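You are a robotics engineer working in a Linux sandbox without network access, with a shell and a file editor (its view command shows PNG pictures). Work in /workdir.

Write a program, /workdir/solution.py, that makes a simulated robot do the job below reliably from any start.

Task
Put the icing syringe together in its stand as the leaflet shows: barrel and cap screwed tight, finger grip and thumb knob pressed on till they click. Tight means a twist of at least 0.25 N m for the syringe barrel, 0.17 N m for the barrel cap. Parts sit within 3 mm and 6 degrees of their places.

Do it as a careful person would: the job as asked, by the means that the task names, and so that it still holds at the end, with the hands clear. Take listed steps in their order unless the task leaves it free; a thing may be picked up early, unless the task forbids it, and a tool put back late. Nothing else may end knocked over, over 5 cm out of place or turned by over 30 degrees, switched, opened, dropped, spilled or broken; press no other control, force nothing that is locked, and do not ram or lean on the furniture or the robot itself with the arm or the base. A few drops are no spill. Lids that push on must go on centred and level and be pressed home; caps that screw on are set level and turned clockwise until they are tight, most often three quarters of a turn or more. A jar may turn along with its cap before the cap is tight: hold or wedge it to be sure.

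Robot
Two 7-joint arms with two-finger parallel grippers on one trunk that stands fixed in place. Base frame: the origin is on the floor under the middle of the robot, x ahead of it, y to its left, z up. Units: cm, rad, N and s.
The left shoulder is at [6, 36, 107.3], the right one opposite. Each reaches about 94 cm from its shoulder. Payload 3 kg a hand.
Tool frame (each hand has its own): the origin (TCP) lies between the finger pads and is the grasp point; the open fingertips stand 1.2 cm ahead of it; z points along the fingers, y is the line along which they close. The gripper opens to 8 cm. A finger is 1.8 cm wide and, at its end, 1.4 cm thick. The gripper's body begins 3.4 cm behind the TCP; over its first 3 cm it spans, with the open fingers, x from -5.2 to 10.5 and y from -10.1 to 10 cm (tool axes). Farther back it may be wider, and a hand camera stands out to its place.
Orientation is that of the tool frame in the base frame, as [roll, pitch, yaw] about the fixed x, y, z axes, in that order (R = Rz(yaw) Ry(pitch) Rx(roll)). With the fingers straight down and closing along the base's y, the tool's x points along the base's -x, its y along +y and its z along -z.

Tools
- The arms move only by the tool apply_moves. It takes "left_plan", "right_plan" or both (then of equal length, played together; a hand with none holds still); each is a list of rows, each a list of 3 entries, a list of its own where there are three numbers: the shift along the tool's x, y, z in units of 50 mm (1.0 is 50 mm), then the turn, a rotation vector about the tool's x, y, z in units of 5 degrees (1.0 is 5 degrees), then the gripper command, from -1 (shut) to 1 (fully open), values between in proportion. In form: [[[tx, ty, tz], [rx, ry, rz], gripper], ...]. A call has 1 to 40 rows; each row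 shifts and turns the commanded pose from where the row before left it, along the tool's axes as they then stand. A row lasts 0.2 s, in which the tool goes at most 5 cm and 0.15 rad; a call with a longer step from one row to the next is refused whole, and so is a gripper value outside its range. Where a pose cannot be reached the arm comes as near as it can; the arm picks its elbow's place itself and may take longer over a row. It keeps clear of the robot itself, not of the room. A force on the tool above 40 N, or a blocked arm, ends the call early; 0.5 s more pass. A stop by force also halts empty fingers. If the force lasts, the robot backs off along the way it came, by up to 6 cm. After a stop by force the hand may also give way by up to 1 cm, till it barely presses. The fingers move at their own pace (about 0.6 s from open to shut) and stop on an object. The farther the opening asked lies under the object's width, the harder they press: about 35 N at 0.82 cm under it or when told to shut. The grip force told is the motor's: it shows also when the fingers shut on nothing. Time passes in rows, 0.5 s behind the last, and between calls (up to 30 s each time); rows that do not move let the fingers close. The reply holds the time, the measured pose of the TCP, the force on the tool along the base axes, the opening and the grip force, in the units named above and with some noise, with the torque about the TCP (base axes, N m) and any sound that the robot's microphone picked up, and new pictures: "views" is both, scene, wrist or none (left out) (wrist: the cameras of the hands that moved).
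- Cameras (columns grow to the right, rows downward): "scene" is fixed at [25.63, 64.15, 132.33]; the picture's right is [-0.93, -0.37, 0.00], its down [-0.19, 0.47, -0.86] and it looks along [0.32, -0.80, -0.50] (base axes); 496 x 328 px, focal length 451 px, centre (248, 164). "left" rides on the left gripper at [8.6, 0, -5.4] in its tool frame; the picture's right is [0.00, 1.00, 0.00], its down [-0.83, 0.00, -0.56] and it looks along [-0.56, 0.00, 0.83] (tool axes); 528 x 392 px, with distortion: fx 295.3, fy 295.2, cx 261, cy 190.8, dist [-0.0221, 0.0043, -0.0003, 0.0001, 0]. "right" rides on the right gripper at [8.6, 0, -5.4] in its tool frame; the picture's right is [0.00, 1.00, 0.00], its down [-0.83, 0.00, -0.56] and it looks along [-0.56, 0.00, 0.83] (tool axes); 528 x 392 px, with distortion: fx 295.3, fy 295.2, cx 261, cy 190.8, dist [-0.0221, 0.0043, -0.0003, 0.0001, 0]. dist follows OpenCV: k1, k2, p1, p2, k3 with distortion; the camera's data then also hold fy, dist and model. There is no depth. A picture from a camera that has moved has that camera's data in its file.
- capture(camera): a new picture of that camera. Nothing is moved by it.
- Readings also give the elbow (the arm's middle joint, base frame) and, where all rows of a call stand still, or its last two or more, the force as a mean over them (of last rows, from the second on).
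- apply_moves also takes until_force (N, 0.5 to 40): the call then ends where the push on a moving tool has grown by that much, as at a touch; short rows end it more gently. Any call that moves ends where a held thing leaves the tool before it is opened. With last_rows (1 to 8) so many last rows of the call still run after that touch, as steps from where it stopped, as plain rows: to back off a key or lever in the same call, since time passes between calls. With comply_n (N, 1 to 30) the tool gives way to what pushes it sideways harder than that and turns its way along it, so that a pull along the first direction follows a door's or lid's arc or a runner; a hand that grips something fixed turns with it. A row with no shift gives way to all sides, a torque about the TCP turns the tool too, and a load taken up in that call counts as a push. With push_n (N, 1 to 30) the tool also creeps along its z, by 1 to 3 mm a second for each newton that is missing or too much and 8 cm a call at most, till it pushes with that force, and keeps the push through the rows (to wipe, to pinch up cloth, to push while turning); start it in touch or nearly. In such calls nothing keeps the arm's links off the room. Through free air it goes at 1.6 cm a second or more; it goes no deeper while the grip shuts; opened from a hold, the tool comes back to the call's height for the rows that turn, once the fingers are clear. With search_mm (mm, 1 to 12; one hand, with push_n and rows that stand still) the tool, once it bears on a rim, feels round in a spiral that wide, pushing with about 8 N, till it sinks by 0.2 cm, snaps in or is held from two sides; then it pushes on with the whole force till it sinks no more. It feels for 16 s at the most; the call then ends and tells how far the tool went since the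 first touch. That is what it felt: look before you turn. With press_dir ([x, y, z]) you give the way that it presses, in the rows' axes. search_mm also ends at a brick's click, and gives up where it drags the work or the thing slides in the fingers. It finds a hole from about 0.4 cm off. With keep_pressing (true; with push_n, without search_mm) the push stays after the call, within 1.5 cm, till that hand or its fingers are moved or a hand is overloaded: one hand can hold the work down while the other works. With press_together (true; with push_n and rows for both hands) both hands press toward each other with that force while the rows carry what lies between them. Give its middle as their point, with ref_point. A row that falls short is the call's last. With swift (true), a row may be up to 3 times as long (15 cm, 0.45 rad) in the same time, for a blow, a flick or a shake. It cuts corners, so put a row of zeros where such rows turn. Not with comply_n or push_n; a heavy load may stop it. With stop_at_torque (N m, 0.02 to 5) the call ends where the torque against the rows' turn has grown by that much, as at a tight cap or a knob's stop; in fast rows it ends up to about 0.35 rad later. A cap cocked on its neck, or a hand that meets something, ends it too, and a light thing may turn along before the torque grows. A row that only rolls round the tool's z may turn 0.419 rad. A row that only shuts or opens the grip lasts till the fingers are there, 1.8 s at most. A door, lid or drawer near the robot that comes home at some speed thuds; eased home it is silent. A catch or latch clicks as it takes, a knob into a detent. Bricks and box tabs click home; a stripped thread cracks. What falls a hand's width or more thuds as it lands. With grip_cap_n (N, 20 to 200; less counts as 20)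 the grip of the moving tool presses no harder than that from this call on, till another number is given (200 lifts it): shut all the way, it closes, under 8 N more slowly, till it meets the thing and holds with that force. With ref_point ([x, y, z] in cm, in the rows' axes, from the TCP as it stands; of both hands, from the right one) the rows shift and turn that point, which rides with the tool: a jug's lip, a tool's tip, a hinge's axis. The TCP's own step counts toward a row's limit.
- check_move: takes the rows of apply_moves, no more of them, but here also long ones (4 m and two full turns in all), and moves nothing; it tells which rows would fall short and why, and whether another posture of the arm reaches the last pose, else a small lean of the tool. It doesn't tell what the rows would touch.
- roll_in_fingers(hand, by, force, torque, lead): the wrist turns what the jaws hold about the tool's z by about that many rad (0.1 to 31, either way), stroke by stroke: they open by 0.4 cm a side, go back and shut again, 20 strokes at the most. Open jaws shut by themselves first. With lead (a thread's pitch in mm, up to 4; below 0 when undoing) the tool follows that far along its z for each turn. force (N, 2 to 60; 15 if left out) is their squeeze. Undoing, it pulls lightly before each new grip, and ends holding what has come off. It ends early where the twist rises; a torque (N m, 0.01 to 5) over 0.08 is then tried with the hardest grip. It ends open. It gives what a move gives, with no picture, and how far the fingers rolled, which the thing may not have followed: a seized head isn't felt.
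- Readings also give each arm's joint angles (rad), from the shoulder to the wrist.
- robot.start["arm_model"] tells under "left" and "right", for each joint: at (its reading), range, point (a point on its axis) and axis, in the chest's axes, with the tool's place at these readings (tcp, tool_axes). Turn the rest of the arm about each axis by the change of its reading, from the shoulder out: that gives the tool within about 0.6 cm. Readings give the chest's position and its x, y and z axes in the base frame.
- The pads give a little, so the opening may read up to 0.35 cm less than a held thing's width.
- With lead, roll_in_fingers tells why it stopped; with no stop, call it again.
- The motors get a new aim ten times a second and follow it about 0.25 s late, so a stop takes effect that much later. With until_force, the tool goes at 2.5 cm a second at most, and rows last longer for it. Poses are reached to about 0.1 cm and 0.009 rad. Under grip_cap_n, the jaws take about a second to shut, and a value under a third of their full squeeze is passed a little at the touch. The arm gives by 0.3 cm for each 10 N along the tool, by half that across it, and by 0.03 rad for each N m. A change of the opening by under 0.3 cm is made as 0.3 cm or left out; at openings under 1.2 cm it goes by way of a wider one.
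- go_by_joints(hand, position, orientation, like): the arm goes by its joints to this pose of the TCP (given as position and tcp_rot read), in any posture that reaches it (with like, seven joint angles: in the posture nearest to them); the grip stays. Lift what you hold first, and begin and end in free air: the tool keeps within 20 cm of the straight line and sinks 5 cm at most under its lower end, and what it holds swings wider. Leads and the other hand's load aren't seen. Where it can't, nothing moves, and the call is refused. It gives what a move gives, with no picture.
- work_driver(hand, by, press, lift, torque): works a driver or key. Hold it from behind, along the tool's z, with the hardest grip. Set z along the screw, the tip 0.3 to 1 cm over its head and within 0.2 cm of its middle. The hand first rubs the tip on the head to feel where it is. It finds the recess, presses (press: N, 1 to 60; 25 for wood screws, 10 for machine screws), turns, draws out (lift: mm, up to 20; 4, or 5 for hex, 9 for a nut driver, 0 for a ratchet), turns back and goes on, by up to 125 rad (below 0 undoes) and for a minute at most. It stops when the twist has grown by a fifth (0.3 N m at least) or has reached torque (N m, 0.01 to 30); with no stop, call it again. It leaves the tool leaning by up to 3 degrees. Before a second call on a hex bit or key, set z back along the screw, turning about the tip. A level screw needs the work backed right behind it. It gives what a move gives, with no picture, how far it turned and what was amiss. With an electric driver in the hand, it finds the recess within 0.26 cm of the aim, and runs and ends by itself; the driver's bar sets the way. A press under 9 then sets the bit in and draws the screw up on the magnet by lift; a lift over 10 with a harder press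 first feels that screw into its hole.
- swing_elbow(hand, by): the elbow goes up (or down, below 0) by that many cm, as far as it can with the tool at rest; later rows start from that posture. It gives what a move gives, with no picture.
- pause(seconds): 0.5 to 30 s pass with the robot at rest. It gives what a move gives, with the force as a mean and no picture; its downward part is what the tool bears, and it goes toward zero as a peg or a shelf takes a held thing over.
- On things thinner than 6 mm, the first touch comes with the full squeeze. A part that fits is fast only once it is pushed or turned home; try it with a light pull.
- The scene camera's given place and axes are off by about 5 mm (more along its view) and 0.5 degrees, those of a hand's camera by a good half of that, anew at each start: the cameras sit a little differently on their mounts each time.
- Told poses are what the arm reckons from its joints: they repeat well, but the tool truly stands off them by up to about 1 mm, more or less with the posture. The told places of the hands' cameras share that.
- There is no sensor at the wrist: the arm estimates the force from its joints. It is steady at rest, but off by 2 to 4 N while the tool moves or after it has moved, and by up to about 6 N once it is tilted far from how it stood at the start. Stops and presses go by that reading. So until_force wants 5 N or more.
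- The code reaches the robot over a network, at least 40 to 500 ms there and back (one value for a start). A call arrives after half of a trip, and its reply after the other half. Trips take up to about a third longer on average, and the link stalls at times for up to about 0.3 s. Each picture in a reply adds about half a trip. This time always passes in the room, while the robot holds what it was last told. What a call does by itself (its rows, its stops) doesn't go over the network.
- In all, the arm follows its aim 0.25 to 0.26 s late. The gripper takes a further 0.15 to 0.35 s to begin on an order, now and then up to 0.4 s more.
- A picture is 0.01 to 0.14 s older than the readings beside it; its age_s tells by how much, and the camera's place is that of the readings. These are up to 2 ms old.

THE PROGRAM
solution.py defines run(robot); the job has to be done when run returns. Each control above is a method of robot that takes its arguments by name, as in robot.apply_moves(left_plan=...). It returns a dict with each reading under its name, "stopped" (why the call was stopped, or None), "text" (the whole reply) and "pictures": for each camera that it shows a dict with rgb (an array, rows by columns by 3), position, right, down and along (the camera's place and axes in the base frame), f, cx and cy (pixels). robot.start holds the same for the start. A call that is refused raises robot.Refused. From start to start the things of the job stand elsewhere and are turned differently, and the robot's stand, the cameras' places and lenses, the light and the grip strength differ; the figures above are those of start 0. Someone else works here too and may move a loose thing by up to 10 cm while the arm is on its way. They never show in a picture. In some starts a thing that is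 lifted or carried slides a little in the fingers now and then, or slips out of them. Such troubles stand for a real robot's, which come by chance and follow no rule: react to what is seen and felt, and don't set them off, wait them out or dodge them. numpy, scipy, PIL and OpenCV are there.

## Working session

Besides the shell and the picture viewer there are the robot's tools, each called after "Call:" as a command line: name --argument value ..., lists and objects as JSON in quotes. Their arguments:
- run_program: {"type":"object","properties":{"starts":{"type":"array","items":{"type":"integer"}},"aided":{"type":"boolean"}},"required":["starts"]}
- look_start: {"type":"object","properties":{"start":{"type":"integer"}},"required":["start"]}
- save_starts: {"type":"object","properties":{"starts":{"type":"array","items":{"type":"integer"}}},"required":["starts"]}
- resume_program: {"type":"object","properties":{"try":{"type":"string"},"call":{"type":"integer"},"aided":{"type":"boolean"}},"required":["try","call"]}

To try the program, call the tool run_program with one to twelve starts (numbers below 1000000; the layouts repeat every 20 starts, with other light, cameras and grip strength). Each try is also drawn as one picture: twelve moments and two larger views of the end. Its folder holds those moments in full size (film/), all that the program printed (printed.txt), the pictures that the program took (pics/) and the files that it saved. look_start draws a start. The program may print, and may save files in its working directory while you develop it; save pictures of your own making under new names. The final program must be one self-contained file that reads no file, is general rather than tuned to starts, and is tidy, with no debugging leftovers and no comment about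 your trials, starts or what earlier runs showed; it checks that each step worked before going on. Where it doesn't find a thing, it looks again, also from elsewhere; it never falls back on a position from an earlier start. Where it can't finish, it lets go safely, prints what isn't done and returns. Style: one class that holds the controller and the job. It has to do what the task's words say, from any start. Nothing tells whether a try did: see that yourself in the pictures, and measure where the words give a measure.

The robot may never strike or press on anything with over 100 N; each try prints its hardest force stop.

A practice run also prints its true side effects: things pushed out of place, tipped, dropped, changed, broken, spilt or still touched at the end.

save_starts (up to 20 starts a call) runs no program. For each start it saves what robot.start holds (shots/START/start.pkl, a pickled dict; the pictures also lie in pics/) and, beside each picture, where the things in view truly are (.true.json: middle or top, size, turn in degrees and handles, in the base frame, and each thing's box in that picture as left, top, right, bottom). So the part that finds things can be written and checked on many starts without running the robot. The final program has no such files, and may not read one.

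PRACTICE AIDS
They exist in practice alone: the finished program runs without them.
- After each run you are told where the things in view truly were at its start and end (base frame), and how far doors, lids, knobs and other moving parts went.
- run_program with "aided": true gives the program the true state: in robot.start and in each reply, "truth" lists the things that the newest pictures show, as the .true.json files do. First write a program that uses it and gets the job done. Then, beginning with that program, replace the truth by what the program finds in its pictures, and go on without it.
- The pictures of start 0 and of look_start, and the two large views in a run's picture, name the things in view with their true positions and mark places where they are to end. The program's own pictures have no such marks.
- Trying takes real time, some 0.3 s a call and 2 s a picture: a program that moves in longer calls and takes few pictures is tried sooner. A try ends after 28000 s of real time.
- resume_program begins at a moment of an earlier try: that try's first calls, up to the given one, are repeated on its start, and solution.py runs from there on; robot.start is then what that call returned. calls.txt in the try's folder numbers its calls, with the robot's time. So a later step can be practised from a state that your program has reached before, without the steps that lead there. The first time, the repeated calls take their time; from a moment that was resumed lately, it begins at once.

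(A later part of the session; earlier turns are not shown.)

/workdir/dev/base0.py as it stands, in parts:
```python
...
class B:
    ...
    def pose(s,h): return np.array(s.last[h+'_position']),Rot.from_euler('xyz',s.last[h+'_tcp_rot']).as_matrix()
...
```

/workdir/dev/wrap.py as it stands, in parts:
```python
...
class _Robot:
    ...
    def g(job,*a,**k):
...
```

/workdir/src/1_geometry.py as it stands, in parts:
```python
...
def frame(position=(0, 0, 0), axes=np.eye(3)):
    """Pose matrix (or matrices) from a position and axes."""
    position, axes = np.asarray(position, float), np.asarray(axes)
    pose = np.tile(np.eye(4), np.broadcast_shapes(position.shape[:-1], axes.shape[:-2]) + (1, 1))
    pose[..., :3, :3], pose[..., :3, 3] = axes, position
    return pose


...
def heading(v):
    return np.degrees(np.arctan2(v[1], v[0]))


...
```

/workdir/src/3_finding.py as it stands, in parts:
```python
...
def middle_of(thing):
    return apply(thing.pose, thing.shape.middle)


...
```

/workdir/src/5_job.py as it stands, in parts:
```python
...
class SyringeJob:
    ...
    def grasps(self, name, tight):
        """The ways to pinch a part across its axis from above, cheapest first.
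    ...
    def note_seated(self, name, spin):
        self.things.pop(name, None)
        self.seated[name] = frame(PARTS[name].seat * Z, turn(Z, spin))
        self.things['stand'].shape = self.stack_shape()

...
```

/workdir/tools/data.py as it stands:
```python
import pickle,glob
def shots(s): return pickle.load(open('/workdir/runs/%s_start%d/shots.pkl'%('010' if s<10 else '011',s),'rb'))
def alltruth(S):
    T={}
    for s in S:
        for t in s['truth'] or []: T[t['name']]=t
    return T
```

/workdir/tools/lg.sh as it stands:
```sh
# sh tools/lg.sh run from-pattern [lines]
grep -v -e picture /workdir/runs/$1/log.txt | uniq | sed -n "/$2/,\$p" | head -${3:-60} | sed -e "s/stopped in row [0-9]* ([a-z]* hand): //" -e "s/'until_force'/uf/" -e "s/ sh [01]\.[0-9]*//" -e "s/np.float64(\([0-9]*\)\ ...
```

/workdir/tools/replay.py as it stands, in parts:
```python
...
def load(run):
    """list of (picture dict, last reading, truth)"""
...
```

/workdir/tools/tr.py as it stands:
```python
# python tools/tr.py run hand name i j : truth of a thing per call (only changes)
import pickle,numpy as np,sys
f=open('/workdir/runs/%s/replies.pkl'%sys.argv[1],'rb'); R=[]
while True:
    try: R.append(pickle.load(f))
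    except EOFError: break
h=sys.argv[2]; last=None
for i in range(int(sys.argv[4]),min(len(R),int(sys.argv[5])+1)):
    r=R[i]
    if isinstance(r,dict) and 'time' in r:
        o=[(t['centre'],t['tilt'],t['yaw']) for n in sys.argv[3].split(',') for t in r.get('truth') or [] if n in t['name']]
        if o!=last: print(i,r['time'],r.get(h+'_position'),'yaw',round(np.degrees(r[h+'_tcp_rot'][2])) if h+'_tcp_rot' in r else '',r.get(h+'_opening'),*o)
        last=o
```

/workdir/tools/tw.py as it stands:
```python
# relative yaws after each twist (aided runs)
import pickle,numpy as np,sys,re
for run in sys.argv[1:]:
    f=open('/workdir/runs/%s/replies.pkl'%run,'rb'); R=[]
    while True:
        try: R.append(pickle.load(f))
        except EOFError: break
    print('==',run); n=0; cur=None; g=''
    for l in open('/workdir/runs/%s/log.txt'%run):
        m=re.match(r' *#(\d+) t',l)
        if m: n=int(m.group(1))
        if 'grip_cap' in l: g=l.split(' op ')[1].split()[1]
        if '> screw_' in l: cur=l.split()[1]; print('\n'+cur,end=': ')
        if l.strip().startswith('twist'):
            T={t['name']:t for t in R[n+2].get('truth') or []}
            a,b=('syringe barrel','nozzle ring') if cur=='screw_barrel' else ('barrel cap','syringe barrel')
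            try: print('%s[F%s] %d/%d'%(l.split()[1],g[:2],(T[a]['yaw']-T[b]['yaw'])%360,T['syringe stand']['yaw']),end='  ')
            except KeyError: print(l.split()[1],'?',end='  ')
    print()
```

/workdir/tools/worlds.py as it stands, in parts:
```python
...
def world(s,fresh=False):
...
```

Call:
run_program --starts '[15,114,109,28,33,37]' --aided true

```text
start 15: the program ran to its end; ended at 812 s after 521 calls; force stops 0; side effects: none; picture: runs/024_start15/film.png
truly, at the start (base frame, cm): syringe stand middle [49.0, -8.0, 77.2], turned -90.0 degrees; nozzle ring middle [53.6, -18.7, 75.1], turned 175.0 degrees; silicone seal middle [47.0, 11.9, 78.4], turned -87.0 degrees; syringe plunger middle [43.8, -26.0, 80.7], turned -1.0 degrees; syringe barrel middle [54.4, 9.0, 76.0], turned 94.0 degrees; barrel cap middle [36.0, -23.0, 75.4], turned -101.0 degrees; finger grip middle [35.4, -12.5, 75.3], turned 87.0 degrees; thumb knob middle [36.5, 8.1, 74.9], turned -52.0 degrees; nozzle holder middle [47.1, 8.3, 76.2], turned -87.0 degrees; syringe leaflet middle [66.9, -8.0, 88.3], turned -90.0 degrees; roller cage middle [44.5, 33.4, 74.9], turned -72.0 degrees; turntable leaflet middle [66.8, 47.5, 88.3], turned -90.0 degrees
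truly, at the end (base frame, cm): syringe stand middle [49.0, -8.0, 77.2], turned -92.0 degrees; nozzle ring middle [49.0, -8.0, 80.7], turned -154.0 degrees; star nozzle middle [49.1, -8.0, 79.8], turned -68.0 degrees; silicone seal middle [49.1, -8.0, 80.6], turned -90.0 degrees; syringe plunger middle [49.0, -8.0, 89.4], turned -5.0 degrees; syringe barrel middle [49.0, -8.0, 85.9], turned 28.0 degrees; barrel cap middle [49.0, -8.0, 91.1], turned 85.0 degrees; finger grip middle [49.0, -8.0, 92.7], turned 87.0 degrees; thumb knob middle [49.0, -8.0, 96.1], turned -45.0 degrees; bronze bush middle [37.0, 42.5, 74.9], turned -90.0 degrees; roller cage middle [44.5, 33.4, 74.9], turned -72.0 degrees; turntable foot middle [46.5, 55.0, 77.1], turned -90.0 degrees; turntable leaflet middle [66.8, 47.5, 88.3], turned -90.0 degrees

start 114: the program ran to its end; ended at 647 s after 419 calls; force stops 0; side effects: none; picture: runs/024_start114/film.png
truly, at the start (base frame, cm): syringe stand middle [51.2, 12.7, 77.2], turned -86.0 degrees; nozzle ring middle [67.9, 40.0, 75.1], turned -164.0 degrees; star nozzle middle [41.1, 28.9, 76.8], turned 103.0 degrees; silicone seal middle [53.3, 35.1, 78.4], turned -120.0 degrees; syringe plunger middle [58.7, -10.1, 80.7], turned -40.0 degrees; syringe barrel middle [49.7, -8.6, 76.0], turned 89.0 degrees; barrel cap middle [45.8, 2.1, 75.4], turned -88.0 degrees; finger grip middle [39.2, 12.8, 75.3], turned 47.0 degrees; thumb knob middle [39.7, 5.4, 74.9], turned 148.0 degrees; nozzle holder middle [51.5, 32.0, 76.2], turned -120.0 degrees; roller cage middle [49.5, 53.4, 74.9], turned -72.0 degrees; syringe leaflet middle [70.9, 10.5, 88.3], turned -91.0 degrees; turntable leaflet middle [71.9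, 67.5, 88.3], turned -90.0 degrees
truly, at the end (base frame, cm): syringe stand middle [51.6, 12.7, 77.2], turned -104.0 degrees; nozzle ring middle [51.6, 12.6, 80.7], turned -164.0 degrees; star nozzle middle [51.6, 12.6, 79.8], turned 72.0 degrees; silicone seal middle [51.5, 12.7, 80.6], turned -136.0 degrees; syringe plunger middle [51.6, 12.6, 89.4], turned -44.0 degrees; syringe barrel middle [51.6, 12.6, 85.9], turned 136.0 degrees; barrel cap middle [51.6, 12.6, 91.1], turned -171.0 degrees; finger grip middle [51.6, 12.6, 92.7], turned 74.0 degrees; thumb knob middle [51.6, 12.6, 96.1], turned 140.0 degrees; roller cage middle [49.5, 53.4, 74.9], turned -72.0 degrees; nozzle holder middle [51.5, 32.0, 76.2], turned -120.0 degrees

start 109: the program ran to its end; ended at 820 s after 452 calls; force stops 0; side effects: none; picture: runs/024_start109/film.png
truly, at the start (base frame, cm): syringe stand middle [56.6, -1.1, 77.2], turned -86.0 degrees; nozzle ring middle [41.8, 11.7, 75.1], turned 126.0 degrees; star nozzle middle [70.7, 22.8, 76.8], turned 171.0 degrees; silicone seal middle [52.7, 21.6, 78.4], turned -86.0 degrees; syringe plunger middle [39.2, -26.8, 80.7], turned -50.0 degrees; syringe barrel middle [44.7, -0.8, 76.0], turned 112.0 degrees; barrel cap middle [58.6, -12.6, 75.4], turned -157.0 degrees; finger grip middle [47.0, -20.3, 75.3], turned -14.0 degrees; thumb knob middle [47.2, -9.8, 74.9], turned -176.0 degrees; nozzle holder middle [53.0, 18.0, 76.2], turned -86.0 degrees; syringe leaflet middle [71.9, -3.0, 88.3], turned -90.0 degrees; roller cage middle [49.5, 38.4, 74.9], turned -72.0 degrees; turntable leaflet middle [71.8, 52.5, 88.3], turned -90.0 degrees; bronze bush middle [42.0, 47.5, 74.9], turned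 -90.0 degrees
truly, at the end (base frame, cm): syringe stand middle [56.5, -1.1, 77.2], turned -92.0 degrees; nozzle ring middle [56.5, -1.1, 80.7], turned 147.0 degrees; silicone seal middle [56.6, -1.1, 80.6], turned -92.0 degrees; syringe plunger middle [56.5, -1.1, 89.4], turned -49.0 degrees; syringe barrel middle [56.5, -1.1, 85.9], turned 116.0 degrees; barrel cap middle [56.5, -1.1, 91.1], turned 173.0 degrees; finger grip middle [56.5, -1.1, 92.7], turned 88.0 degrees; thumb knob middle [56.5, -1.1, 96.1], turned -172.0 degrees; bronze bush middle [42.0, 47.5, 74.9], turned -90.0 degrees; roller cage middle [49.5, 38.4, 74.9], turned -72.0 degrees; turntable foot middle [51.5, 60.0, 77.1], turned -90.0 degrees; centre knob middle [40.5, 70.5, 74.7], turned -90.0 degrees; turntable leaflet middle [72.2, 52.6, 88.3], turned -89.0 degrees; nozzle holder middle [53.0, 18.0, 76.2], turned -86.0 degrees

start 28: the program ran to its end; ended at 686 s after 435 calls; force stops 0; side effects: none; picture: runs/024_start28/film.png
truly, at the start (base frame, cm): syringe stand middle [49.1, -7.8, 77.2], turned 146.0 degrees; nozzle ring middle [41.9, 14.2, 75.1], turned 39.0 degrees; star nozzle middle [54.8, 25.1, 76.8], turned 141.0 degrees; silicone seal middle [52.6, 12.4, 78.4], turned -81.0 degrees; syringe plunger middle [35.8, -22.3, 80.7], turned -4.0 degrees; syringe barrel middle [51.6, -22.7, 76.0], turned 66.0 degrees; barrel cap middle [34.8, -14.9, 75.4], turned -13.0 degrees; finger grip middle [36.3, -0.8, 75.3], turned -75.0 degrees; thumb knob middle [41.9, -27.3, 74.9], turned -121.0 degrees; nozzle holder middle [53.2, 8.8, 76.2], turned -81.0 degrees; syringe leaflet middle [67.3, -3.9, 88.3], turned -90.0 degrees; roller cage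 middle [44.5, 38.4, 74.9], turned -72.0 degrees
truly, at the end (base frame, cm): syringe stand middle [49.2, -7.6, 77.2], turned 136.0 degrees; nozzle ring middle [49.2, -7.6, 80.7], turned 14.0 degrees; silicone seal middle [49.2, -7.5, 80.6], turned -48.0 degrees; syringe plunger middle [49.2, -7.5, 89.4], turned -9.0 degrees; syringe barrel middle [49.2, -7.6, 85.9], turned 43.0 degrees; barrel cap middle [49.2, -7.6, 91.1], turned 158.0 degrees; finger grip middle [49.2, -7.6, 92.7], turned -106.0 degrees; thumb knob middle [49.2, -7.5, 96.1], turned -115.0 degrees; roller cage middle [44.5, 38.4, 74.9], turned -72.0 degrees; turntable foot middle [46.5, 60.0, 77.1], turned -90.0 degrees; turntable leaflet middle [66.9, 52.5, 88.3], turned -90.0 degrees

start 33: the program ran to its end; ended at 770 s after 407 calls; force stops 0; side effects: none; picture: runs/024_start33/film.png
truly, at the start (base frame, cm): syringe stand middle [37.2, 3.1, 77.2], turned -82.0 degrees; nozzle ring middle [52.6, -8.4, 75.1], turned -32.0 degrees; star nozzle middle [49.6, 22.8, 76.8], turned 10.0 degrees; silicone seal middle [52.4, 13.9, 78.4], turned -91.0 degrees; syringe plunger middle [51.3, -29.4, 80.7], turned -149.0 degrees; syringe barrel middle [39.5, -13.5, 76.0], turned -67.0 degrees; barrel cap middle [37.7, -26.2, 75.4], turned 170.0 degrees; finger grip middle [41.7, 21.5, 75.3], turned 124.0 degrees; thumb knob middle [48.5, -21.2, 74.9], turned -57.0 degrees; syringe leaflet middle [66.7, -3.2, 88.3], turned -91.0 degrees; nozzle holder middle [52.4, 10.3, 76.2], turned -91.0 degrees; turntable leaflet middle [66.8, 52.5, 88.3], turned -90.0 degrees; roller cage middle [44.5, 38.4, 74.9], turned -72.0 degrees
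truly, at the end (base frame, cm): syringe stand middle [37.3, 3.1, 77.2], turned -88.0 degrees; nozzle ring middle [37.2, 3.1, 80.7], turned -30.0 degrees; star nozzle middle [37.2, 3.2, 79.8], turned -69.0 degrees; silicone seal middle [37.3, 3.2, 80.6], turned -174.0 degrees; syringe plunger middle [37.2, 3.1, 89.4], turned -153.0 degrees; syringe barrel middle [37.2, 3.1, 85.9], turned -14.0 degrees; barrel cap middle [37.2, 3.1, 91.1], turned -26.0 degrees; finger grip middle [37.2, 3.1, 92.7], turned 91.0 degrees; thumb knob middle [37.2, 3.1, 96.1], turned -63.0 degrees; bronze bush middle [37.0, 47.5, 74.9], turned -90.0 degrees; roller cage middle [44.5, 38.4, 74.9], turned -72.0 degrees; turntable foot middle [46.5, 60.0, 77.1], turned -90.0 degrees; turntable leaflet middle [66.8, 52.5, 88.3], turned -90.0 degrees; centre knob middle [35.5, 70.5, 74.7], turned -90.0 degrees

start 37: the program ran to its end; ended at 656 s after 441 calls; force stops 0; side effects: none; picture: runs/024_start37/film.png
truly, at the start (base frame, cm): syringe stand middle [55.8, 7.5, 77.2], turned 82.0 degrees; nozzle ring middle [64.0, 41.8, 75.1], turned -104.0 degrees; star nozzle middle [44.8, 28.1, 76.8], turned 118.0 degrees; silicone seal middle [55.2, 28.3, 78.4], turned -72.0 degrees; syringe plunger middle [44.1, 4.8, 80.7], turned 95.0 degrees; syringe barrel middle [44.4, 20.0, 76.0], turned 158.0 degrees; barrel cap middle [44.0, -4.0, 75.4], turned 78.0 degrees; finger grip middle [38.7, 10.3, 75.3], turned 82.0 degrees; thumb knob middle [40.4, -11.8, 74.9], turned -50.0 degrees; syringe leaflet middle [71.9, 12.0, 88.3], turned -90.0 degrees; nozzle holder middle [56.2, 24.9, 76.2], turned -72.0 degrees; roller cage middle [49.5, 53.4, 74.9], turned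 -72.0 degrees; turntable leaflet middle [71.8, 67.5, 88.3], turned -90.0 degrees
truly, at the end (base frame, cm): syringe stand middle [56.1, 7.5, 77.2], turned 76.0 degrees; nozzle ring middle [56.1, 7.5, 80.7], turned -166.0 degrees; silicone seal middle [56.0, 7.5, 80.6], turned -115.0 degrees; syringe plunger middle [56.1, 7.5, 89.4], turned 93.0 degrees; syringe barrel middle [56.1, 7.5, 85.9], turned 61.0 degrees; barrel cap middle [56.1, 7.5, 91.1], turned 55.0 degrees; finger grip middle [56.1, 7.5, 92.7], turned 75.0 degrees; thumb knob middle [56.1, 7.5, 96.1], turned -45.0 degrees; roller cage middle [49.5, 53.4, 74.9], turned -72.0 degrees; nozzle holder middle [56.2, 24.9, 76.2], turned -72.0 degrees
```

```bash
cd /workdir; for r in runs/024_*; do echo == $r; grep -e '!!' -e CRASH -e END -e shove $r/log.txt; done; python tools/tw.py 024_start15 024_start114 024_start109 024_start28 024_start33 024_start37
```

```text
== runs/024_start109
  !! plan_shove RuntimeError('there is no way to get at the nozzle')
  !! plan_shove RuntimeError('there is no way to get at the nozzle')
  !! plan_shove RuntimeError('there is no way to get at the nozzle')
  !! plan_shove RuntimeError('there is no way to get at the nozzle')
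END t820 cpu64 pics 72
== runs/024_start114
END t646 cpu52 pics 68
== runs/024_start15
  shove right [-0.49, 6.98, 0.0] cost -6.5 (0.3s)
  shove left [-0.52, 6.98, 0.0] cost -5.9 (0.2s)
  !! pick RuntimeError('the barrel is still in a tight spot')
  shove right [-0.45, 6.99, 0.0] cost -5.9 (0.2s)
  shove right [-0.48, 6.98, 0.0] cost -5.7 (0.2s)
  !! pick RuntimeError('the barrel is still in a tight spot')
  shove left [-0.52, 6.98, 0.0] cost -5.7 (0.2s)
END t812 cpu75 pics 88
== runs/024_start28
  !! travel RuntimeError('there is no clear way for the arm')
  !! travel RuntimeError('there is no clear way for the arm')
  !! travel RuntimeError('there is no clear way for the arm')
END t686 cpu51 pics 68
== runs/024_start33
END t769 cpu51 pics 68
== runs/024_start37
  !! close_on RuntimeError('the fingers did not close on the part')
END t656 cpu52 pics 72
== 024_start15

screw_barrel: 0.0[F25] 146/-90  0.01[F25] 261/-90  0.03[F25] 17/-90  0.0[F25] 226/-90  0.07[F25] 201/-90  0.26[F26] 188/-90  0.39[F25] 186/-91  0.36[F25] 186/-91  
screw_cap: 0.0[F42] 65/-91  0.02[F42] 171/-91  0.01[F43] 274/-91  0.13[F42] 57/-91  0.2[F42] 57/-91  0.34[F25] 57/-91  0.37[F25] 58/-92  
== 024_start114

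screw_barrel: 0.03[F33] 310/-86  0.01[F32] 48/-86  0.02[F32] 144/-86  -0.02[F33] 332/-86  0.27[F33] 310/-86  0.59[F34] 302/-93  0.69[F32] 301/-103  
screw_cap: 0.02[F32] 56/-103  0.03[F32] 164/-103  0.03[F32] 274/-103  0.24[F33] 52/-103  0.22[F33] 53/-103  0.38[F32] 53/-103  0.41[F32] 52/-104  
== 024_start109

screw_barrel: 0.04[F32] 2/-86  0.03[F31] 108/-86  0.02[F32] 215/-86  0.05[F32] 28/-86  0.05[F32] 3/-86  0.14[F31] 340/-86  0.25[F32] 335/-86  0.54[F32] 334/-87  0.54[F32] 333/-88  
screw_cap: 0.04[F39] 58/-88  0.03[F40] 160/-88  0.04[F40] 262/-88  0.23[F39] 57/-88  0.19[F39] 57/-88  0.47[F31] 57/-92  0.36[F31] 57/-92  
== 024_start28

screw_barrel: 0.03[F29] 356/146  0.0[F29] 91/146  0.01[F29] 187/146  0.04[F29] 65/146  0.2[F29] 41/146  0.45[F29] 36/146  0.57[F29] 35/139  
screw_cap: 0.03[F37] 110/139  0.04[F37] 214/139  0.03[F37] 315/139  0.17[F36] 115/139  0.23[F36] 115/139  0.49[F30] 114/137  0.53[F29] 115/136  
== 024_start33

screw_barrel: 0.08[F25] 345/-82  -0.04[F25] 79/-82  -0.02[F25] 174/-82  0.02[F26] 47/-82  0.02[F25] 25/-82  0.37[F26] 20/-83  0.08[F26] 20/-83  0.38[F25] 19/-83  
screw_cap: 0.03[F42] 335/-83  0.03[F43] 67/-83  0.0[F42] 155/-83  0.17[F42] 348/-84  0.27[F29] 348/-85  0.31[F28] 348/-88  
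== 024_start37

screw_barrel: -0.01[F26] 237/82  0.01[F26] 344/82  0.01[F26] 91/82  0.04[F27] 269/82  0.06[F26] 244/82  0.46[F26] 231/80  0.3[F26] 230/80  
screw_cap: 0.03[F44] 352/80  0.05[F44] 100/80  0.0[F44] 208/80  0.14[F43] 354/80  0.16[F44] 354/80  0.39[F29] 354/78  0.43[F29] 354/76  
```

View /workdir/runs/024_start15/film.png

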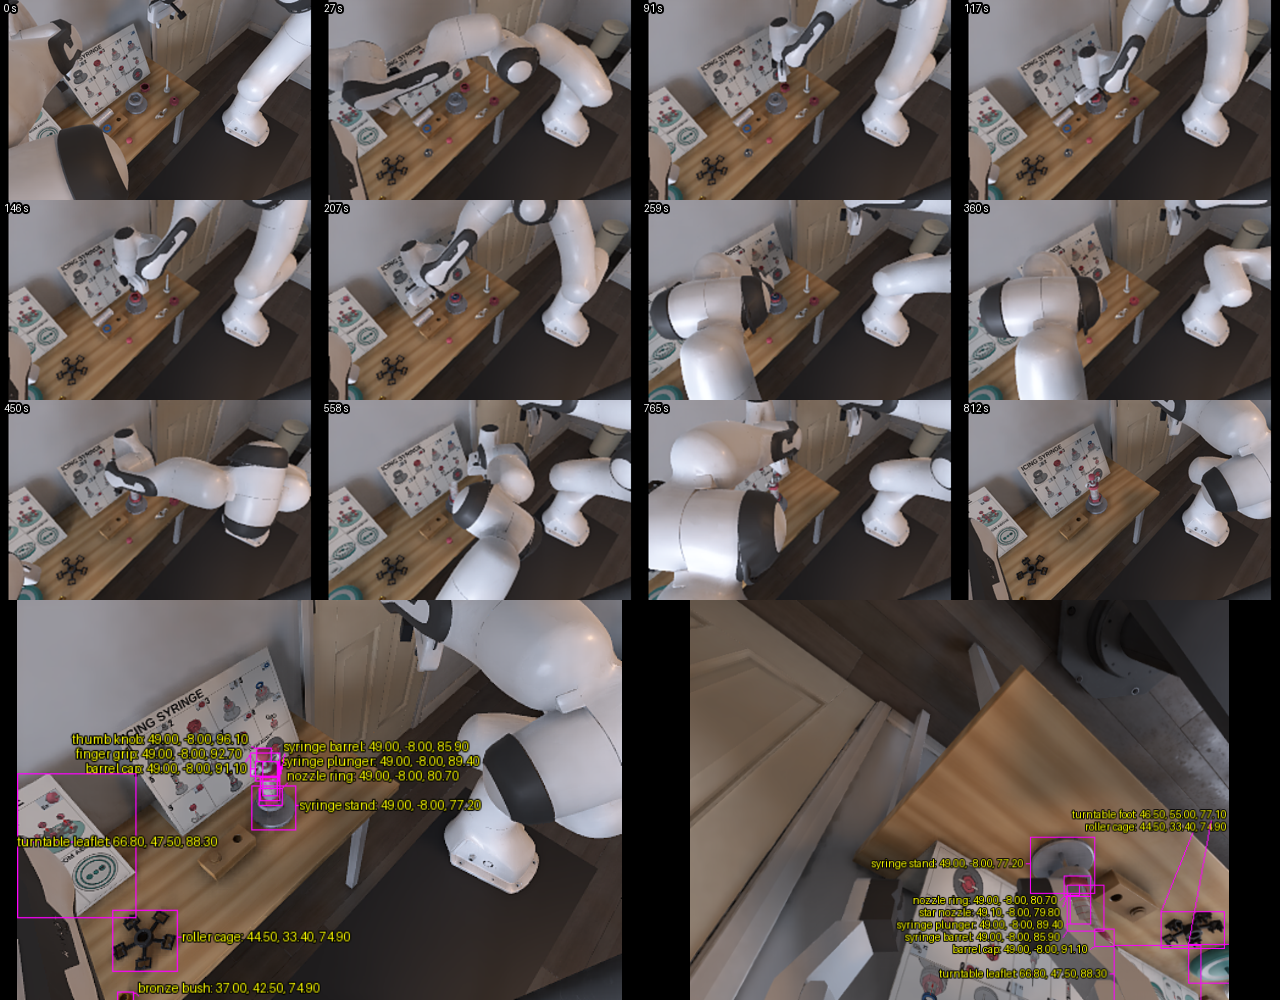

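```bash
cd /workdir; sh tools/lg.sh 024_start15 "> mount barrel" 60; sh tools/lg.sh 024_start109 "> mount nozzle" 30; grep -n -B12 -A3 'no clear way' runs/024_start28/log.txt | cut -c1-200 | head -70
```

```text
> mount barrel t199 cpu39 #132 right
 > pick barrel t199 cpu39 #132 right
  shove right [-0.49 6.98 0.0] cost -6.5
  search False barrel at [54.5 8.89 75.93] tilt 90.0 yaw -175.7 m 0.47 | true [54.4 9.0 76.0] t90 y94
  track True barrel at [54.5 8.89 75.93] tilt 90.0 yaw -175.7 m 0.47 | true [54.4 9.0 76.0] t90 y94
  #140 t213 {uf: 7} [55.14 0.89 76.71] F [0.7 -0.9 0.9] op 0.0 0.0  
  #141 t216 {uf: 10} [54.93 3.63 76.71] F [-0.7 0.6 -1.0] op 0.0 0.1 touch 
  plan left kind 0 slant 75 op 4.8 cost 4.6 rest 0
  search False barrel at [54.09 10.76 75.87] tilt 90.0 yaw -177.4 m 0.33 | true [53.5 10.7 76.0] t90 y-176
  > find barrel t230 cpu45 #151 left
   search True barrel at [53.48 10.31 75.88] tilt 90.0 yaw 4.3 m 0.55 | true [53.5 10.7 76.0] t90 y-176
  track False barrel at [53.48 10.31 75.88] tilt 90.0 yaw 4.3 m 0.55 | true [53.5 10.7 76.0] t90 y-176
  shove left [-0.52 6.98 0.0] cost -5.9
  search True barrel at [53.53 10.64 75.92] tilt 90.0 yaw 3.7 m 0.52 | true [53.5 10.7 76.0] t90 y-176
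  track True barrel at [53.53 10.64 75.92] tilt 90.0 yaw 3.7 m 0.52 | true [53.5 10.7 76.0] t90 y-176
  #169 t259 {uf: 7} [54.11 2.56 76.73] F [-0.7 0.6 2.9] op 0.0 33.4  
  !! pick RuntimeError('the barrel is still in a tight spot')
> draw_back t259 cpu49 #169 left
> mount barrel t263 cpu49 #171 left
 > pick barrel t263 cpu49 #171 left
  shove right [-0.45 6.99 0.0] cost -5.9
  search False barrel at [53.57 10.55 75.91] tilt 90.0 yaw 4.2 m 0.44 | true [53.5 10.7 76.0] t90 y-176
  track True barrel at [53.57 10.55 75.91] tilt 90.0 yaw 4.2 m 0.44 | true [53.5 10.7 76.0] t90 y-176
  #183 t283 {uf: 7} [54.1 2.53 76.72] F [0.4 0.1 0.8] op 0.0 0.0  
  #184 t284 {uf: 10} [54.04 4.36 76.8] F [-1.5 0.9 -0.4] op 0.0 0.0 touch 
  plan left kind 0 slant 62 op 5.8 cost 5.6 rest 0
  search False barrel at [53.4 12.22 76.03] tilt 90.0 yaw 3.2 m 0.26 | true [53.5 11.2 75.9] t90 y-176
  > find barrel t299 cpu55 #194 left
   search True barrel at [53.45 11.22 75.93] tilt 90.0 yaw 3.9 m 0.65 | true [53.5 11.2 75.9] t90 y-176
  track False barrel at [53.45 11.22 75.93] tilt 90.0 yaw 3.9 m 0.65 | true [53.5 11.2 75.9] t90 y-176
  shove right [-0.48 6.98 0.0] cost -5.7
  track True barrel at [53.58 11.1 75.89] tilt 90.0 yaw 4.3 m 0.54 | true [53.5 11.2 75.9] t90 y-176
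  #213 t335 {uf: 7} [54.25 3.04 76.71] F [0.0 0.0 0.8] op 0.0 0.0  
  !! pick RuntimeError('the barrel is still in a tight spot')
> draw_back t335 cpu58 #213 right
> mount barrel t337 cpu58 #214 right
 > pick barrel t337 cpu58 #214 right
  shove left [-0.52 6.98 0.0] cost -5.7
  search True barrel at [53.6 11.25 75.85] tilt 90.0 yaw -176.3 m 0.57 | true [53.5 11.2 75.9] t90 y-176
  track True barrel at [53.6 11.25 75.85] tilt 90.0 yaw 3.7 m 0.57 | true [53.5 11.2 75.9] t90 y-176
  #224 t356 {uf: 7} [54.21 3.31 76.65] F [-0.9 -0.4 1.2] op 0.0 33.5  
  #225 t359 {uf: 10} [53.72 8.41 76.75] F [0.0 0.5 1.7] op 0.0 33.1 touch 
  plan left kind 1 slant 75 op 5.1 cost 0.8 rest 0
  track True barrel at [52.93 15.37 75.84] tilt 90.0 yaw 4.8 m 0.50 | true [52.9 15.4 75.9] t90 y-174
  #235 t374 {uf: 7} [52.75 17.53 76.23] F [-1.3 -1.3 0.5] op 5.16 0.1  
  #236 t376 {'grip_cap_n': 32} [52.73 17.51 76.25] F [-1.3 -1.3 0.4] op 3.84 26.0  
 > set_down 0 t377 cpu61 #237 left
  hold change [0.0 0.0 0.0] [0.0 0.0 -0.0] m0 0.35 max 0.35 barrel at [36.99 21.08 84.94] tilt 0.4 yaw -9.9 m 1.00 | true [37.0 21.0 85.0] t0 y-115
  #247 t390 {uf: 5} [36.99 20.52 81.12] F [0.3 -0.5 3.2] op 3.84 26.5 touch 
 is_home False [-12.04 29.08 -6.87] barrel at [37.0 21.0 79.0] tilt 0.0 yaw -10.0 m 1.00 | true [37.1 20.8 79.0] t0 y-115
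 > pick barrel t393 cpu62 #249 left
  plan right kind 0 slant 0 op 5.1 cost 1.4 rest None
  search False barrel at [37.01 20.74 78.9] tilt 0.0 yaw 6.9 m 0.46 | true [37.1 20.8 79.0] t0 y-115
  track True barrel at [37.01 20.74 78.9] tilt 0.0 yaw -10.0 m 0.46 | true [37.1 20.8 79.0] t0 y-115
  #259 t410 {uf: 7} [37.01 20.78 82.94] F [0.7 1.6 0.4] op 5.12 0.2  
  #260 t412 {'grip_cap_n': 32} [37.01 20.78 82.95] F [1.4 1.3 0.1] op 3.88 25.6  
 > insert barrel t413 cpu64 #261 right
  hold change [0.0 0.0 0.0] [0.0 0.0 0.0] m0 0.34 max 0.34 barrel at [49.05 -8.02 90.24] tilt 0.1 yaw -30.0 m 1.00 | true [49.1 -8.0 90.3] t0 y-135
  track True stand at [48.97 -8.04 78.43] tilt 0.4 yaw 89.9 m 0.49 | true [49.0 -8.0 77.2] t0 y-90
  #269 t424 {uf: 6} [48.94 -7.96 90.58] F [2.6 -1.8 -0.2] op 3.88 25.4 touch 
> mount nozzle t138 cpu32 #76 right
 > pick nozzle t138 cpu32 #76 right
  !! plan_shove RuntimeError('there is no way to get at the nozzle')
> draw_back t138 cpu34 #76 right
> mount nozzle t143 cpu34 #77 right
 > pick nozzle t143 cpu34 #77 right
  !! plan_shove RuntimeError('there is no way to get at the nozzle')
> draw_back t143 cpu36 #77 right
> mount nozzle t147 cpu36 #78 right
 > pick nozzle t147 cpu36 #78 right
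  !! plan_shove RuntimeError('there is no way to get at the nozzle')
> draw_back t147 cpu38 #78 right
> mount nozzle t152 cpu38 #79 right
 > pick nozzle t152 cpu38 #79 right
  !! plan_shove RuntimeError('there is no way to get at the nozzle')
> draw_back t152 cpu39 #79 right
> mount nozzle t154 cpu39 #80 right
 > pick nozzle t154 cpu39 #80 right
  plan right kind 0 slant 54 op 3.0 cost 5.3 rest None
  track True nozzle at [70.78 22.94 76.91] tilt 0.0 yaw -1.9 m 0.65 | true [70.7 22.8 76.8] t0 y171
  #89 t173 {uf: 7} [70.19 23.01 79.75] F [-1.5 0.6 3.0] op 2.93 0.0  
  #90 t175 {'grip_cap_n': 25} [70.2 22.98 79.71] F [-1.7 -0.3 3.3] op 2.11 22.9  
 > insert nozzle t176 cpu41 #91 right
  hold change [0.12 -0.04 -0.19] [-0.3 -0.0 -0.4] m0 0.34 max 0.37 nozzle at [56.58 -0.88 93.22] tilt 0.5 yaw -25.8 m 1.00 | true [56.5 -1.0 93.0] t0 y147
  track True stand at [56.73 -1.06 77.93] tilt 0.2 yaw 95.4 m 0.52 | true [56.6 -1.1 77.2] t0 y-86
  #100 t196 {uf: 6} [56.2 -0.9 83.19] F [-0.4 -0.2 2.7] op 2.11 22.6 touch 
  height_over_seat 0.77 
> confirm nozzle t200 cpu42 #102 right
 track True stand at [56.7 -0.98 78.32] tilt 0.1 yaw 94.1 m 0.63 | true [56.6 -1.1 77.2] t0 y-86
 is_home True [0.0 -0.04 0.02] nozzle at [56.7 -1.02 79.84] tilt 0.1 yaw -27.9 m 0.64 | true [56.6 -1.1 79.8] t0 y148
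110-  #148 picture 36
111-  hold change [0.0, 0.0, 0.0] [-0.0, 0.0, 0.0] m0 0.47 max 0.47 barrel at [40.49, 10.97, 81.91] tilt 0.0 yaw -54.9 m 1.00 sh 0.00 | true [40.5, 11.0, 81.9] t1 y-145
112-  #152 t243 {'until_force': 5} [40.02, 10.79, 82.57] F [-0.8, -0.7, -1.1] op 3.81 30.0 stopped in row 4 (left hand): touch 
113- is_home False [-8.65, 18.79, -6.87] barrel at [40.5, 11.0, 79.0] tilt 0.0 yaw -55.0 m 1.00 sh 0.00 | true [40.4, 10.9, 79.0] t0 y-145
114- > pick barrel t246 cpu38 #154 left
115-  plan right kind 0 slant 0 op 5.1 cost 0.4 rest None (0.4s)
116-  #155 check (row 12: joint 4 at its end (1 is at the shoulder); short by 1.3 cm and 0.087 rad; another posture of the arm reaches th
117-  #156 check (row 12: joint 4 at its end (1 is at the shoulder); short by 1.3 cm and 0.087 rad; another posture of the arm reaches th
118-  #157 check (row 12: joint 4 at its end (1 is at the shoulder); short by 1.3 cm and 0.087 rad; another posture of the arm reaches th
119-  #158 check (row 12: joint 4 at its end (1 is at the shoulder); short by 1.3 cm and 0.087 rad; another posture of the arm reaches th
120-  #159 check (row 12: joint 4 at its end (1 is at the shoulder); short by 1.3 cm and 0.087 rad; another posture of the arm reaches th
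121-  #160 check (row 12: joint 4 at its end (1 is at the shoulder); short by 1.3 cm and 0.087 rad; another posture of the arm reaches th
122:  !! travel RuntimeError('there is no clear way for the arm')
123-> draw_back t246 cpu38 #160 left
124-> mount barrel t251 cpu38 #161 left
125- is_home False [-8.65, 18.79, -6.87] barrel at [40.5, 11.0, 79.0] tilt 0.0 yaw -55.0 m 1.00 sh 0.00 | true [40.4, 10.9, 79.0] t0 y-145
126- > pick barrel t251 cpu38 #161 left
127-  plan right kind 0 slant 0 op 5.1 cost 0.6 rest None (0.5s)
128-  #162 check (row 11: joint 4 at its end (1 is at the shoulder); short by 0.7 cm and 0.052 rad; another posture of the arm reaches th
129-  #163 check (row 11: joint 4 at its end (1 is at the shoulder); short by 0.7 cm and 0.052 rad; another posture of the arm reaches th
130-  #164 check (row 11: joint 4 at its end (1 is at the shoulder); short by 0.7 cm and 0.052 rad; another posture of the arm reaches th
131-  #165 check (row 11: joint 4 at its end (1 is at the shoulder); short by 0.7 cm and 0.052 rad; another posture of the arm reaches th
132-  #166 check (row 11: joint 4 at its end (1 is at the shoulder); short by 0.7 cm and 0.052 rad; another posture of the arm reaches th
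133-  #167 check (row 11: joint 4 at its end (1 is at the shoulder); short by 0.7 cm and 0.052 rad; another posture of the arm reaches th
134:  !! travel RuntimeError('there is no clear way for the arm')
135-> draw_back t251 cpu39 #167 left
136-> mount barrel t256 cpu39 #168 left
137- is_home False [-8.65, 18.79, -6.87] barrel at [40.5, 11.0, 79.0] tilt 0.0 yaw -55.0 m 1.00 sh 0.00 | true [40.4, 10.9, 79.0] t0 y-145
138- > pick barrel t256 cpu39 #168 left
139-  plan right kind 0 slant 0 op 5.1 cost 0.8 rest None (0.4s)
140-  #169 check (row 13: the arm would meet the robot's body; short by 0.6 cm and 0.052 rad; another posture of the arm reaches the last
141-  #170 check (row 13: the arm would meet the robot's body; short by 0.6 cm and 0.052 rad; another posture of the arm reaches the last
142-  #171 check (row 13: the arm would meet the robot's body; short by 0.6 cm and 0.052 rad; another posture of the arm reaches the last
143-  #172 check (row 13: the arm would meet the robot's body; short by 0.6 cm and 0.052 rad; another posture of the arm reaches the last
144-  #173 check (row 13: the arm would meet the robot's body; short by 0.6 cm and 0.052 rad; another posture of the arm reaches the last
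145-  #174 check (row 13: the arm would meet the robot's body; short by 0.6 cm and 0.052 rad; another posture of the arm reaches the last
146:  !! travel RuntimeError('there is no clear way for the arm')
147-> draw_back t256 cpu39 #174 left
148-> mount barrel t260 cpu39 #175 left
149- is_home False [-8.65, 18.79, -6.87] barrel at [40.5, 11.0, 79.0] tilt 0.0 yaw -55.0 m 1.00 sh 0.00 | true [40.4, 10.9, 79.0] t0 y-145
```

```bash
cd /workdir; cat tools/rp.py | head -20; python tools/rp.py 024_start15 right 140 143 t; python tools/rp.py 024_start15 right 183 185 t | cut -c1-900;  python tools/tr.py 024_start15 right "syringe barrel,nozzle holder" 139 144
```

```text
import pickle,numpy as np,sys
f=open('/workdir/runs/%s/replies.pkl'%sys.argv[1],'rb'); R=[]
while True:
    try: R.append(pickle.load(f))
    except EOFError: break
h=sys.argv[2]
for i in range(int(sys.argv[3]),int(sys.argv[4])+1):
    r=R[i]
    if isinstance(r,dict) and 'left_position' in r:
        print(i,r['time'],r[h+'_position'],np.round(r[h+'_tcp_rot'],2).tolist(),'q',np.round(r[h+'_joint angles'],2).tolist(),'F',r[h+'_wrist_force'],'M',r[h+'_wrist_torque'],r[h+'_opening'],[l[:250] for l in r['text'].split('\n') if not l.startswith(('left_','right_','time','chest')) and l.strip()][:3] if len(sys.argv)>5 else '')
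140 213.4 [55.14, 0.89, 76.71] [-3.14, -0.18, -3.06] q [0.18, 0.81, 0.48, 1.8, -0.37, 0.8, 0.76] F [0.7, -0.9, 0.9] M [-0.02, 0.03, -0.04] 0.0 ["right joints allow a turn about the tool's z of: [2.094, -4.712]"]
141 215.8 [54.93, 3.63, 76.71] [-3.14, -0.18, -3.06] q [0.23, 0.84, 0.48, 1.73, -0.37, 0.82, 0.79] F [-0.7, 0.6, -1.0] M [-0.17, -0.09, -0.09] 0.0 ["right joints allow a turn about the tool's z of: [1.92, -4.712]", "stopped in row 9 (right hand): the force on the tool changed by as much as was asked; the commanded pose now lies on the row's line, as far along as the tool got"]
142 216.9 [54.97, 2.51, 76.74] [-3.14, -0.17, -3.06] q [0.21, 0.83, 0.48, 1.76, -0.37, 0.81, 0.78] F [0.8, -0.2, -1.3] M [0.0, 0.21, -0.12] 0.0 ["right joints allow a turn about the tool's z of: [1.92, -4.712]"]
143 218.3 [55.0, 2.53, 83.68] [-3.14, -0.17, -3.06] q [0.17, 0.69, 0.52, 1.79, -0.3, 0.91, 0.75] F [0.2, 1.3, -0.5] M [-0.1, -0.13, -0.13] 0.0 ["right joints allow a turn about the tool's z of: [1.92, -4.712]"]
183 282.6 [54.1, 2.53, 76.72] [-3.14, -0.18, -3.07] q [0.13, 0.85, 0.56, 1.78, -0.46, 0.83, 0.84] F [0.4, 0.1, 0.8] M [-0.12, 0.03, 0.06] 0.0 ["right joints allow a turn about the tool's z of: [1.92, -4.712]"]
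184 284.5 [54.04, 4.36, 76.8] [-3.14, -0.18, -3.07] q [0.16, 0.88, 0.57, 1.73, -0.46, 0.85, 0.86] F [-1.5, 0.9, -0.4] M [-0.25, -0.28, -0.08] 0.0 ["right joints allow a turn about the tool's z of: [1.92, -4.712]", "stopped in row 6 (right hand): the force on the tool changed by as much as was asked; the commanded pose now lies on the row's line, as far along as the tool got"]
185 285.5 [54.04, 3.32, 76.81] [-3.14, -0.18, -3.07] q [0.14, 0.86, 0.57, 1.76, -0.46, 0.84, 0.85] F [-0.2, 0.7, 1.1] M [-0.16, 0.02, -0.03] 0.0 ["right joints allow a turn about the tool's z of: [1.92, -4.712]"]
139 209.8 [55.09, 0.95, 82.58] yaw -176 0.0 ([54.4, 9.0, 76.0], 90, 94.0) ([47.1, 8.3, 76.2], 0, -87.0)
141 215.8 [54.93, 3.63, 76.71] yaw -176 0.0 ([53.5, 10.7, 76.0], 90, -176.0) ([47.1, 8.3, 76.2], 0, -87.0)
```

```bash
cd /workdir; cat > /tmp/c4.py <<'EOF'
import sys; sys.argv=['x']
exec(open('/workdir/tools/worlds.py').read().split("if __name__")[0])
for s in (9,2,7):
  job=world(s); job.things.pop('ring'); job.note_seated('ring',0)
  print(s,np.round(middle_of(job.things['nozzle']),2),[(np.round(l.pose[:3,3],2).tolist(),round(heading(l.pose[:3,0]),1)) for l in job.leaflets])
  p0=job.things['nozzle'].pose
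  for dx,dy in ((0,0),(.2,0),(.4,-.2),(.6,0)):
    job.things['nozzle'].pose=frame((dx,dy,0))@p0; t=time.time()
    G=job.grasps('nozzle',True); print(' ',dx,dy,len(G),'%.1fs'%(time.time()-t),[(g.hand[0],g.kind,round(g.slant),round(heading((job.things['nozzle'].pose@g.approach)[:3,2])),round(g.opening,1)) for g in G[:8]])
EOF
python /tmp/c4.py
```

```text
9 [70.81 22.77 76.85] [([72.0, -2.92, 74.01], np.float64(-90.0)), ([71.98, 52.6, 74.01], np.float64(-89.9))]
  0 0 5 1.5s [('r', 0, 64, 3, np.float64(3.0)), ('r', 0, 65, -1, np.float64(3.0)), ('r', 0, 57, -2, np.float64(3.3)), ('r', 0, 60, -3, np.float64(3.3)), ('l', 0, 64, 3, np.float64(3.0))]
  0.2 0 4 1.4s [('r', 0, 54, -2, np.float64(3.0)), ('r', 0, 62, -1, np.float64(3.0)), ('r', 0, 62, -1, np.float64(3.3)), ('r', 0, 63, -2, np.float64(3.3))]
  0.4 -0.2 0 1.4s []
  0.6 0 1 1.5s [('r', 0, 59, 0, np.float64(3.3))]
2 [58.05 24.65 75.51] [([71.4, 7.0, 73.99], np.float64(-90.3)), ([71.62, 67.48, 74.0], np.float64(-89.5))]
  0 0 126 0.9s [('l', 0, 70, 8, np.float64(3.8)), ('l', 0, 62, -141, np.float64(3.8)), ('l', 0, 54, -147, np.float64(3.8)), ('l', 0, 75, 48, np.float64(3.8)), ('l', 0, 71, -21, np.float64(3.8)), ('l', 0, 73, 57, np.float64(3.8)), ('l', 0, 51, -120, np.float64(3.3)), ('l', 0, 79, 52, np.float64(3.8))]
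  0.2 0 90 1.0s [('l', 0, 70, 18, np.float64(3.8)), ('l', 0, 66, -56, np.float64(3.3)), ('l', 0, 65, -67, np.float64(3.3)), ('l', 0, 61, -96, np.float64(3.3)), ('l', 0, 73, -8, np.float64(3.8)), ('l', 0, 54, -141, np.float64(3.8)), ('l', 0, 65, -77, np.float64(3.8)), ('l', 0, 74, -17, np.float64(3.8))]
  0.4 -0.2 78 0.9s [('l', 0, 80, 31, np.float64(3.3)), ('l', 0, 78, 33, np.float64(3.3)), ('l', 0, 74, 8, np.float64(3.3)), ('l', 0, 60, -147, np.float64(3.8)), ('l', 0, 66, -58, np.float64(3.3)), ('l', 0, 73, 34, np.float64(3.8)), ('l', 0, 72, 3, np.float64(3.8)), ('l', 0, 74, -2, np.float64(3.8))]
  0.6 0 87 0.9s [('l', 0, 68, -37, np.float64(3.3)), ('l', 0, 77, 14, np.float64(3.3)), ('l', 0, 75, 1, np.float64(3.3)), ('l', 0, 73, 4, np.float64(3.3)), ('l', 0, 70, -24, np.float64(3.3)), ('l', 0, 59, -142, np.float64(3.8)), ('l', 0, 77, 36, np.float64(3.8)), ('l', 0, 65, -66, np.float64(3.3))]
7 [54.41 15.47 75.69] [([65.71, 5.61, 73.99], np.float64(-90.6)), ([66.8, 62.34, 74.02], np.float64(-89.8))]
  0 0 9 0.8s [('r', 0, 77, -34, np.float64(3.3)), ('r', 0, 83, -45, np.float64(3.3)), ('r', 0, 86, -45, np.float64(3.3)), ('l', 0, 83, -35, np.float64(3.0)), ('l', 0, 83, -45, np.float64(3.3)), ('l', 0, 86, -45, np.float64(3.3)), ('l', 0, 86, -35, np.float64(3.0)), ('l', 0, 77, -24, np.float64(3.0))]
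  0.2 0 8 0.9s [('r', 0, 86, -42, np.float64(3.0)), ('l', 0, 86, -42, np.float64(3.0)), ('l', 0, 91, -43, np.float64(3.3)), ('r', 0, 80, -37, np.float64(3.3)), ('l', 0, 80, -27, np.float64(3.0)), ('l', 0, 80, -37, np.float64(3.3)), ('r', 0, 80, -47, np.float64(3.8)), ('l', 0, 80, -47, np.float64(3.8))]
  0.4 -0.2 1 0.8s [('l', 0, 85, -37, np.float64(3.0))]
  0.6 0 3 0.9s [('l', 0, 85, -43, np.float64(3.3)), ('l', 0, 85, -33, np.float64(3.0)), ('l', 0, 68, -24, np.float64(3.8))]
```

```bash
cd /workdir; cat > tools/moved.py <<'EOF'
import pickle,numpy as np,sys,glob
JOB=('nozzle ring','star nozzle','silicone seal','syringe barrel','syringe plunger','barrel cap','finger grip','thumb knob','syringe stand')
for d in sorted(sum((glob.glob('/workdir/runs/'+a) for a in sys.argv[1:]),[])):
    f=open(d+'/replies.pkl','rb'); last={}; i=-1
    while True:
        try: r=pickle.load(f); i+=1
        except EOFError: break
        if isinstance(r,dict):
            for t in r.get('truth') or []:
                n=t['name']
                if n in last and n not in JOB and (np.abs(np.subtract(t['centre'],last[n][1])).max()>.15): print(d.split('/')[-1],n,'calls',last[n][0],i,last[n][1],t['centre'],t['yaw'])
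                last[n]=(i,t['centre'])
EOF
python tools/moved.py '024_*' '023_*' '022_*'
```

```text
023_start107 syringe leaflet calls 95 96 [65.7, 5.6, 88.3] [66.0, 5.6, 88.3] -91.0
023_start109 syringe leaflet calls 86 89 [71.9, -3.0, 88.3] [72.1, -2.9, 88.3] -91.0
023_start109 turntable leaflet calls 96 97 [71.8, 52.5, 88.3] [72.1, 52.6, 88.3] -89.0
023_start114 syringe leaflet calls 77 78 [70.9, 10.5, 88.3] [71.1, 10.4, 88.3] -91.0
024_start109 syringe leaflet calls 88 89 [72.0, -2.9, 88.3] [72.2, -3.0, 88.3] -91.0
024_start109 turntable leaflet calls 88 89 [71.8, 52.5, 88.3] [72.2, 52.6, 88.3] -89.0
024_start114 syringe leaflet calls 59 60 [70.9, 10.5, 88.3] [69.8, 6.1, 88.3] -90.0
```

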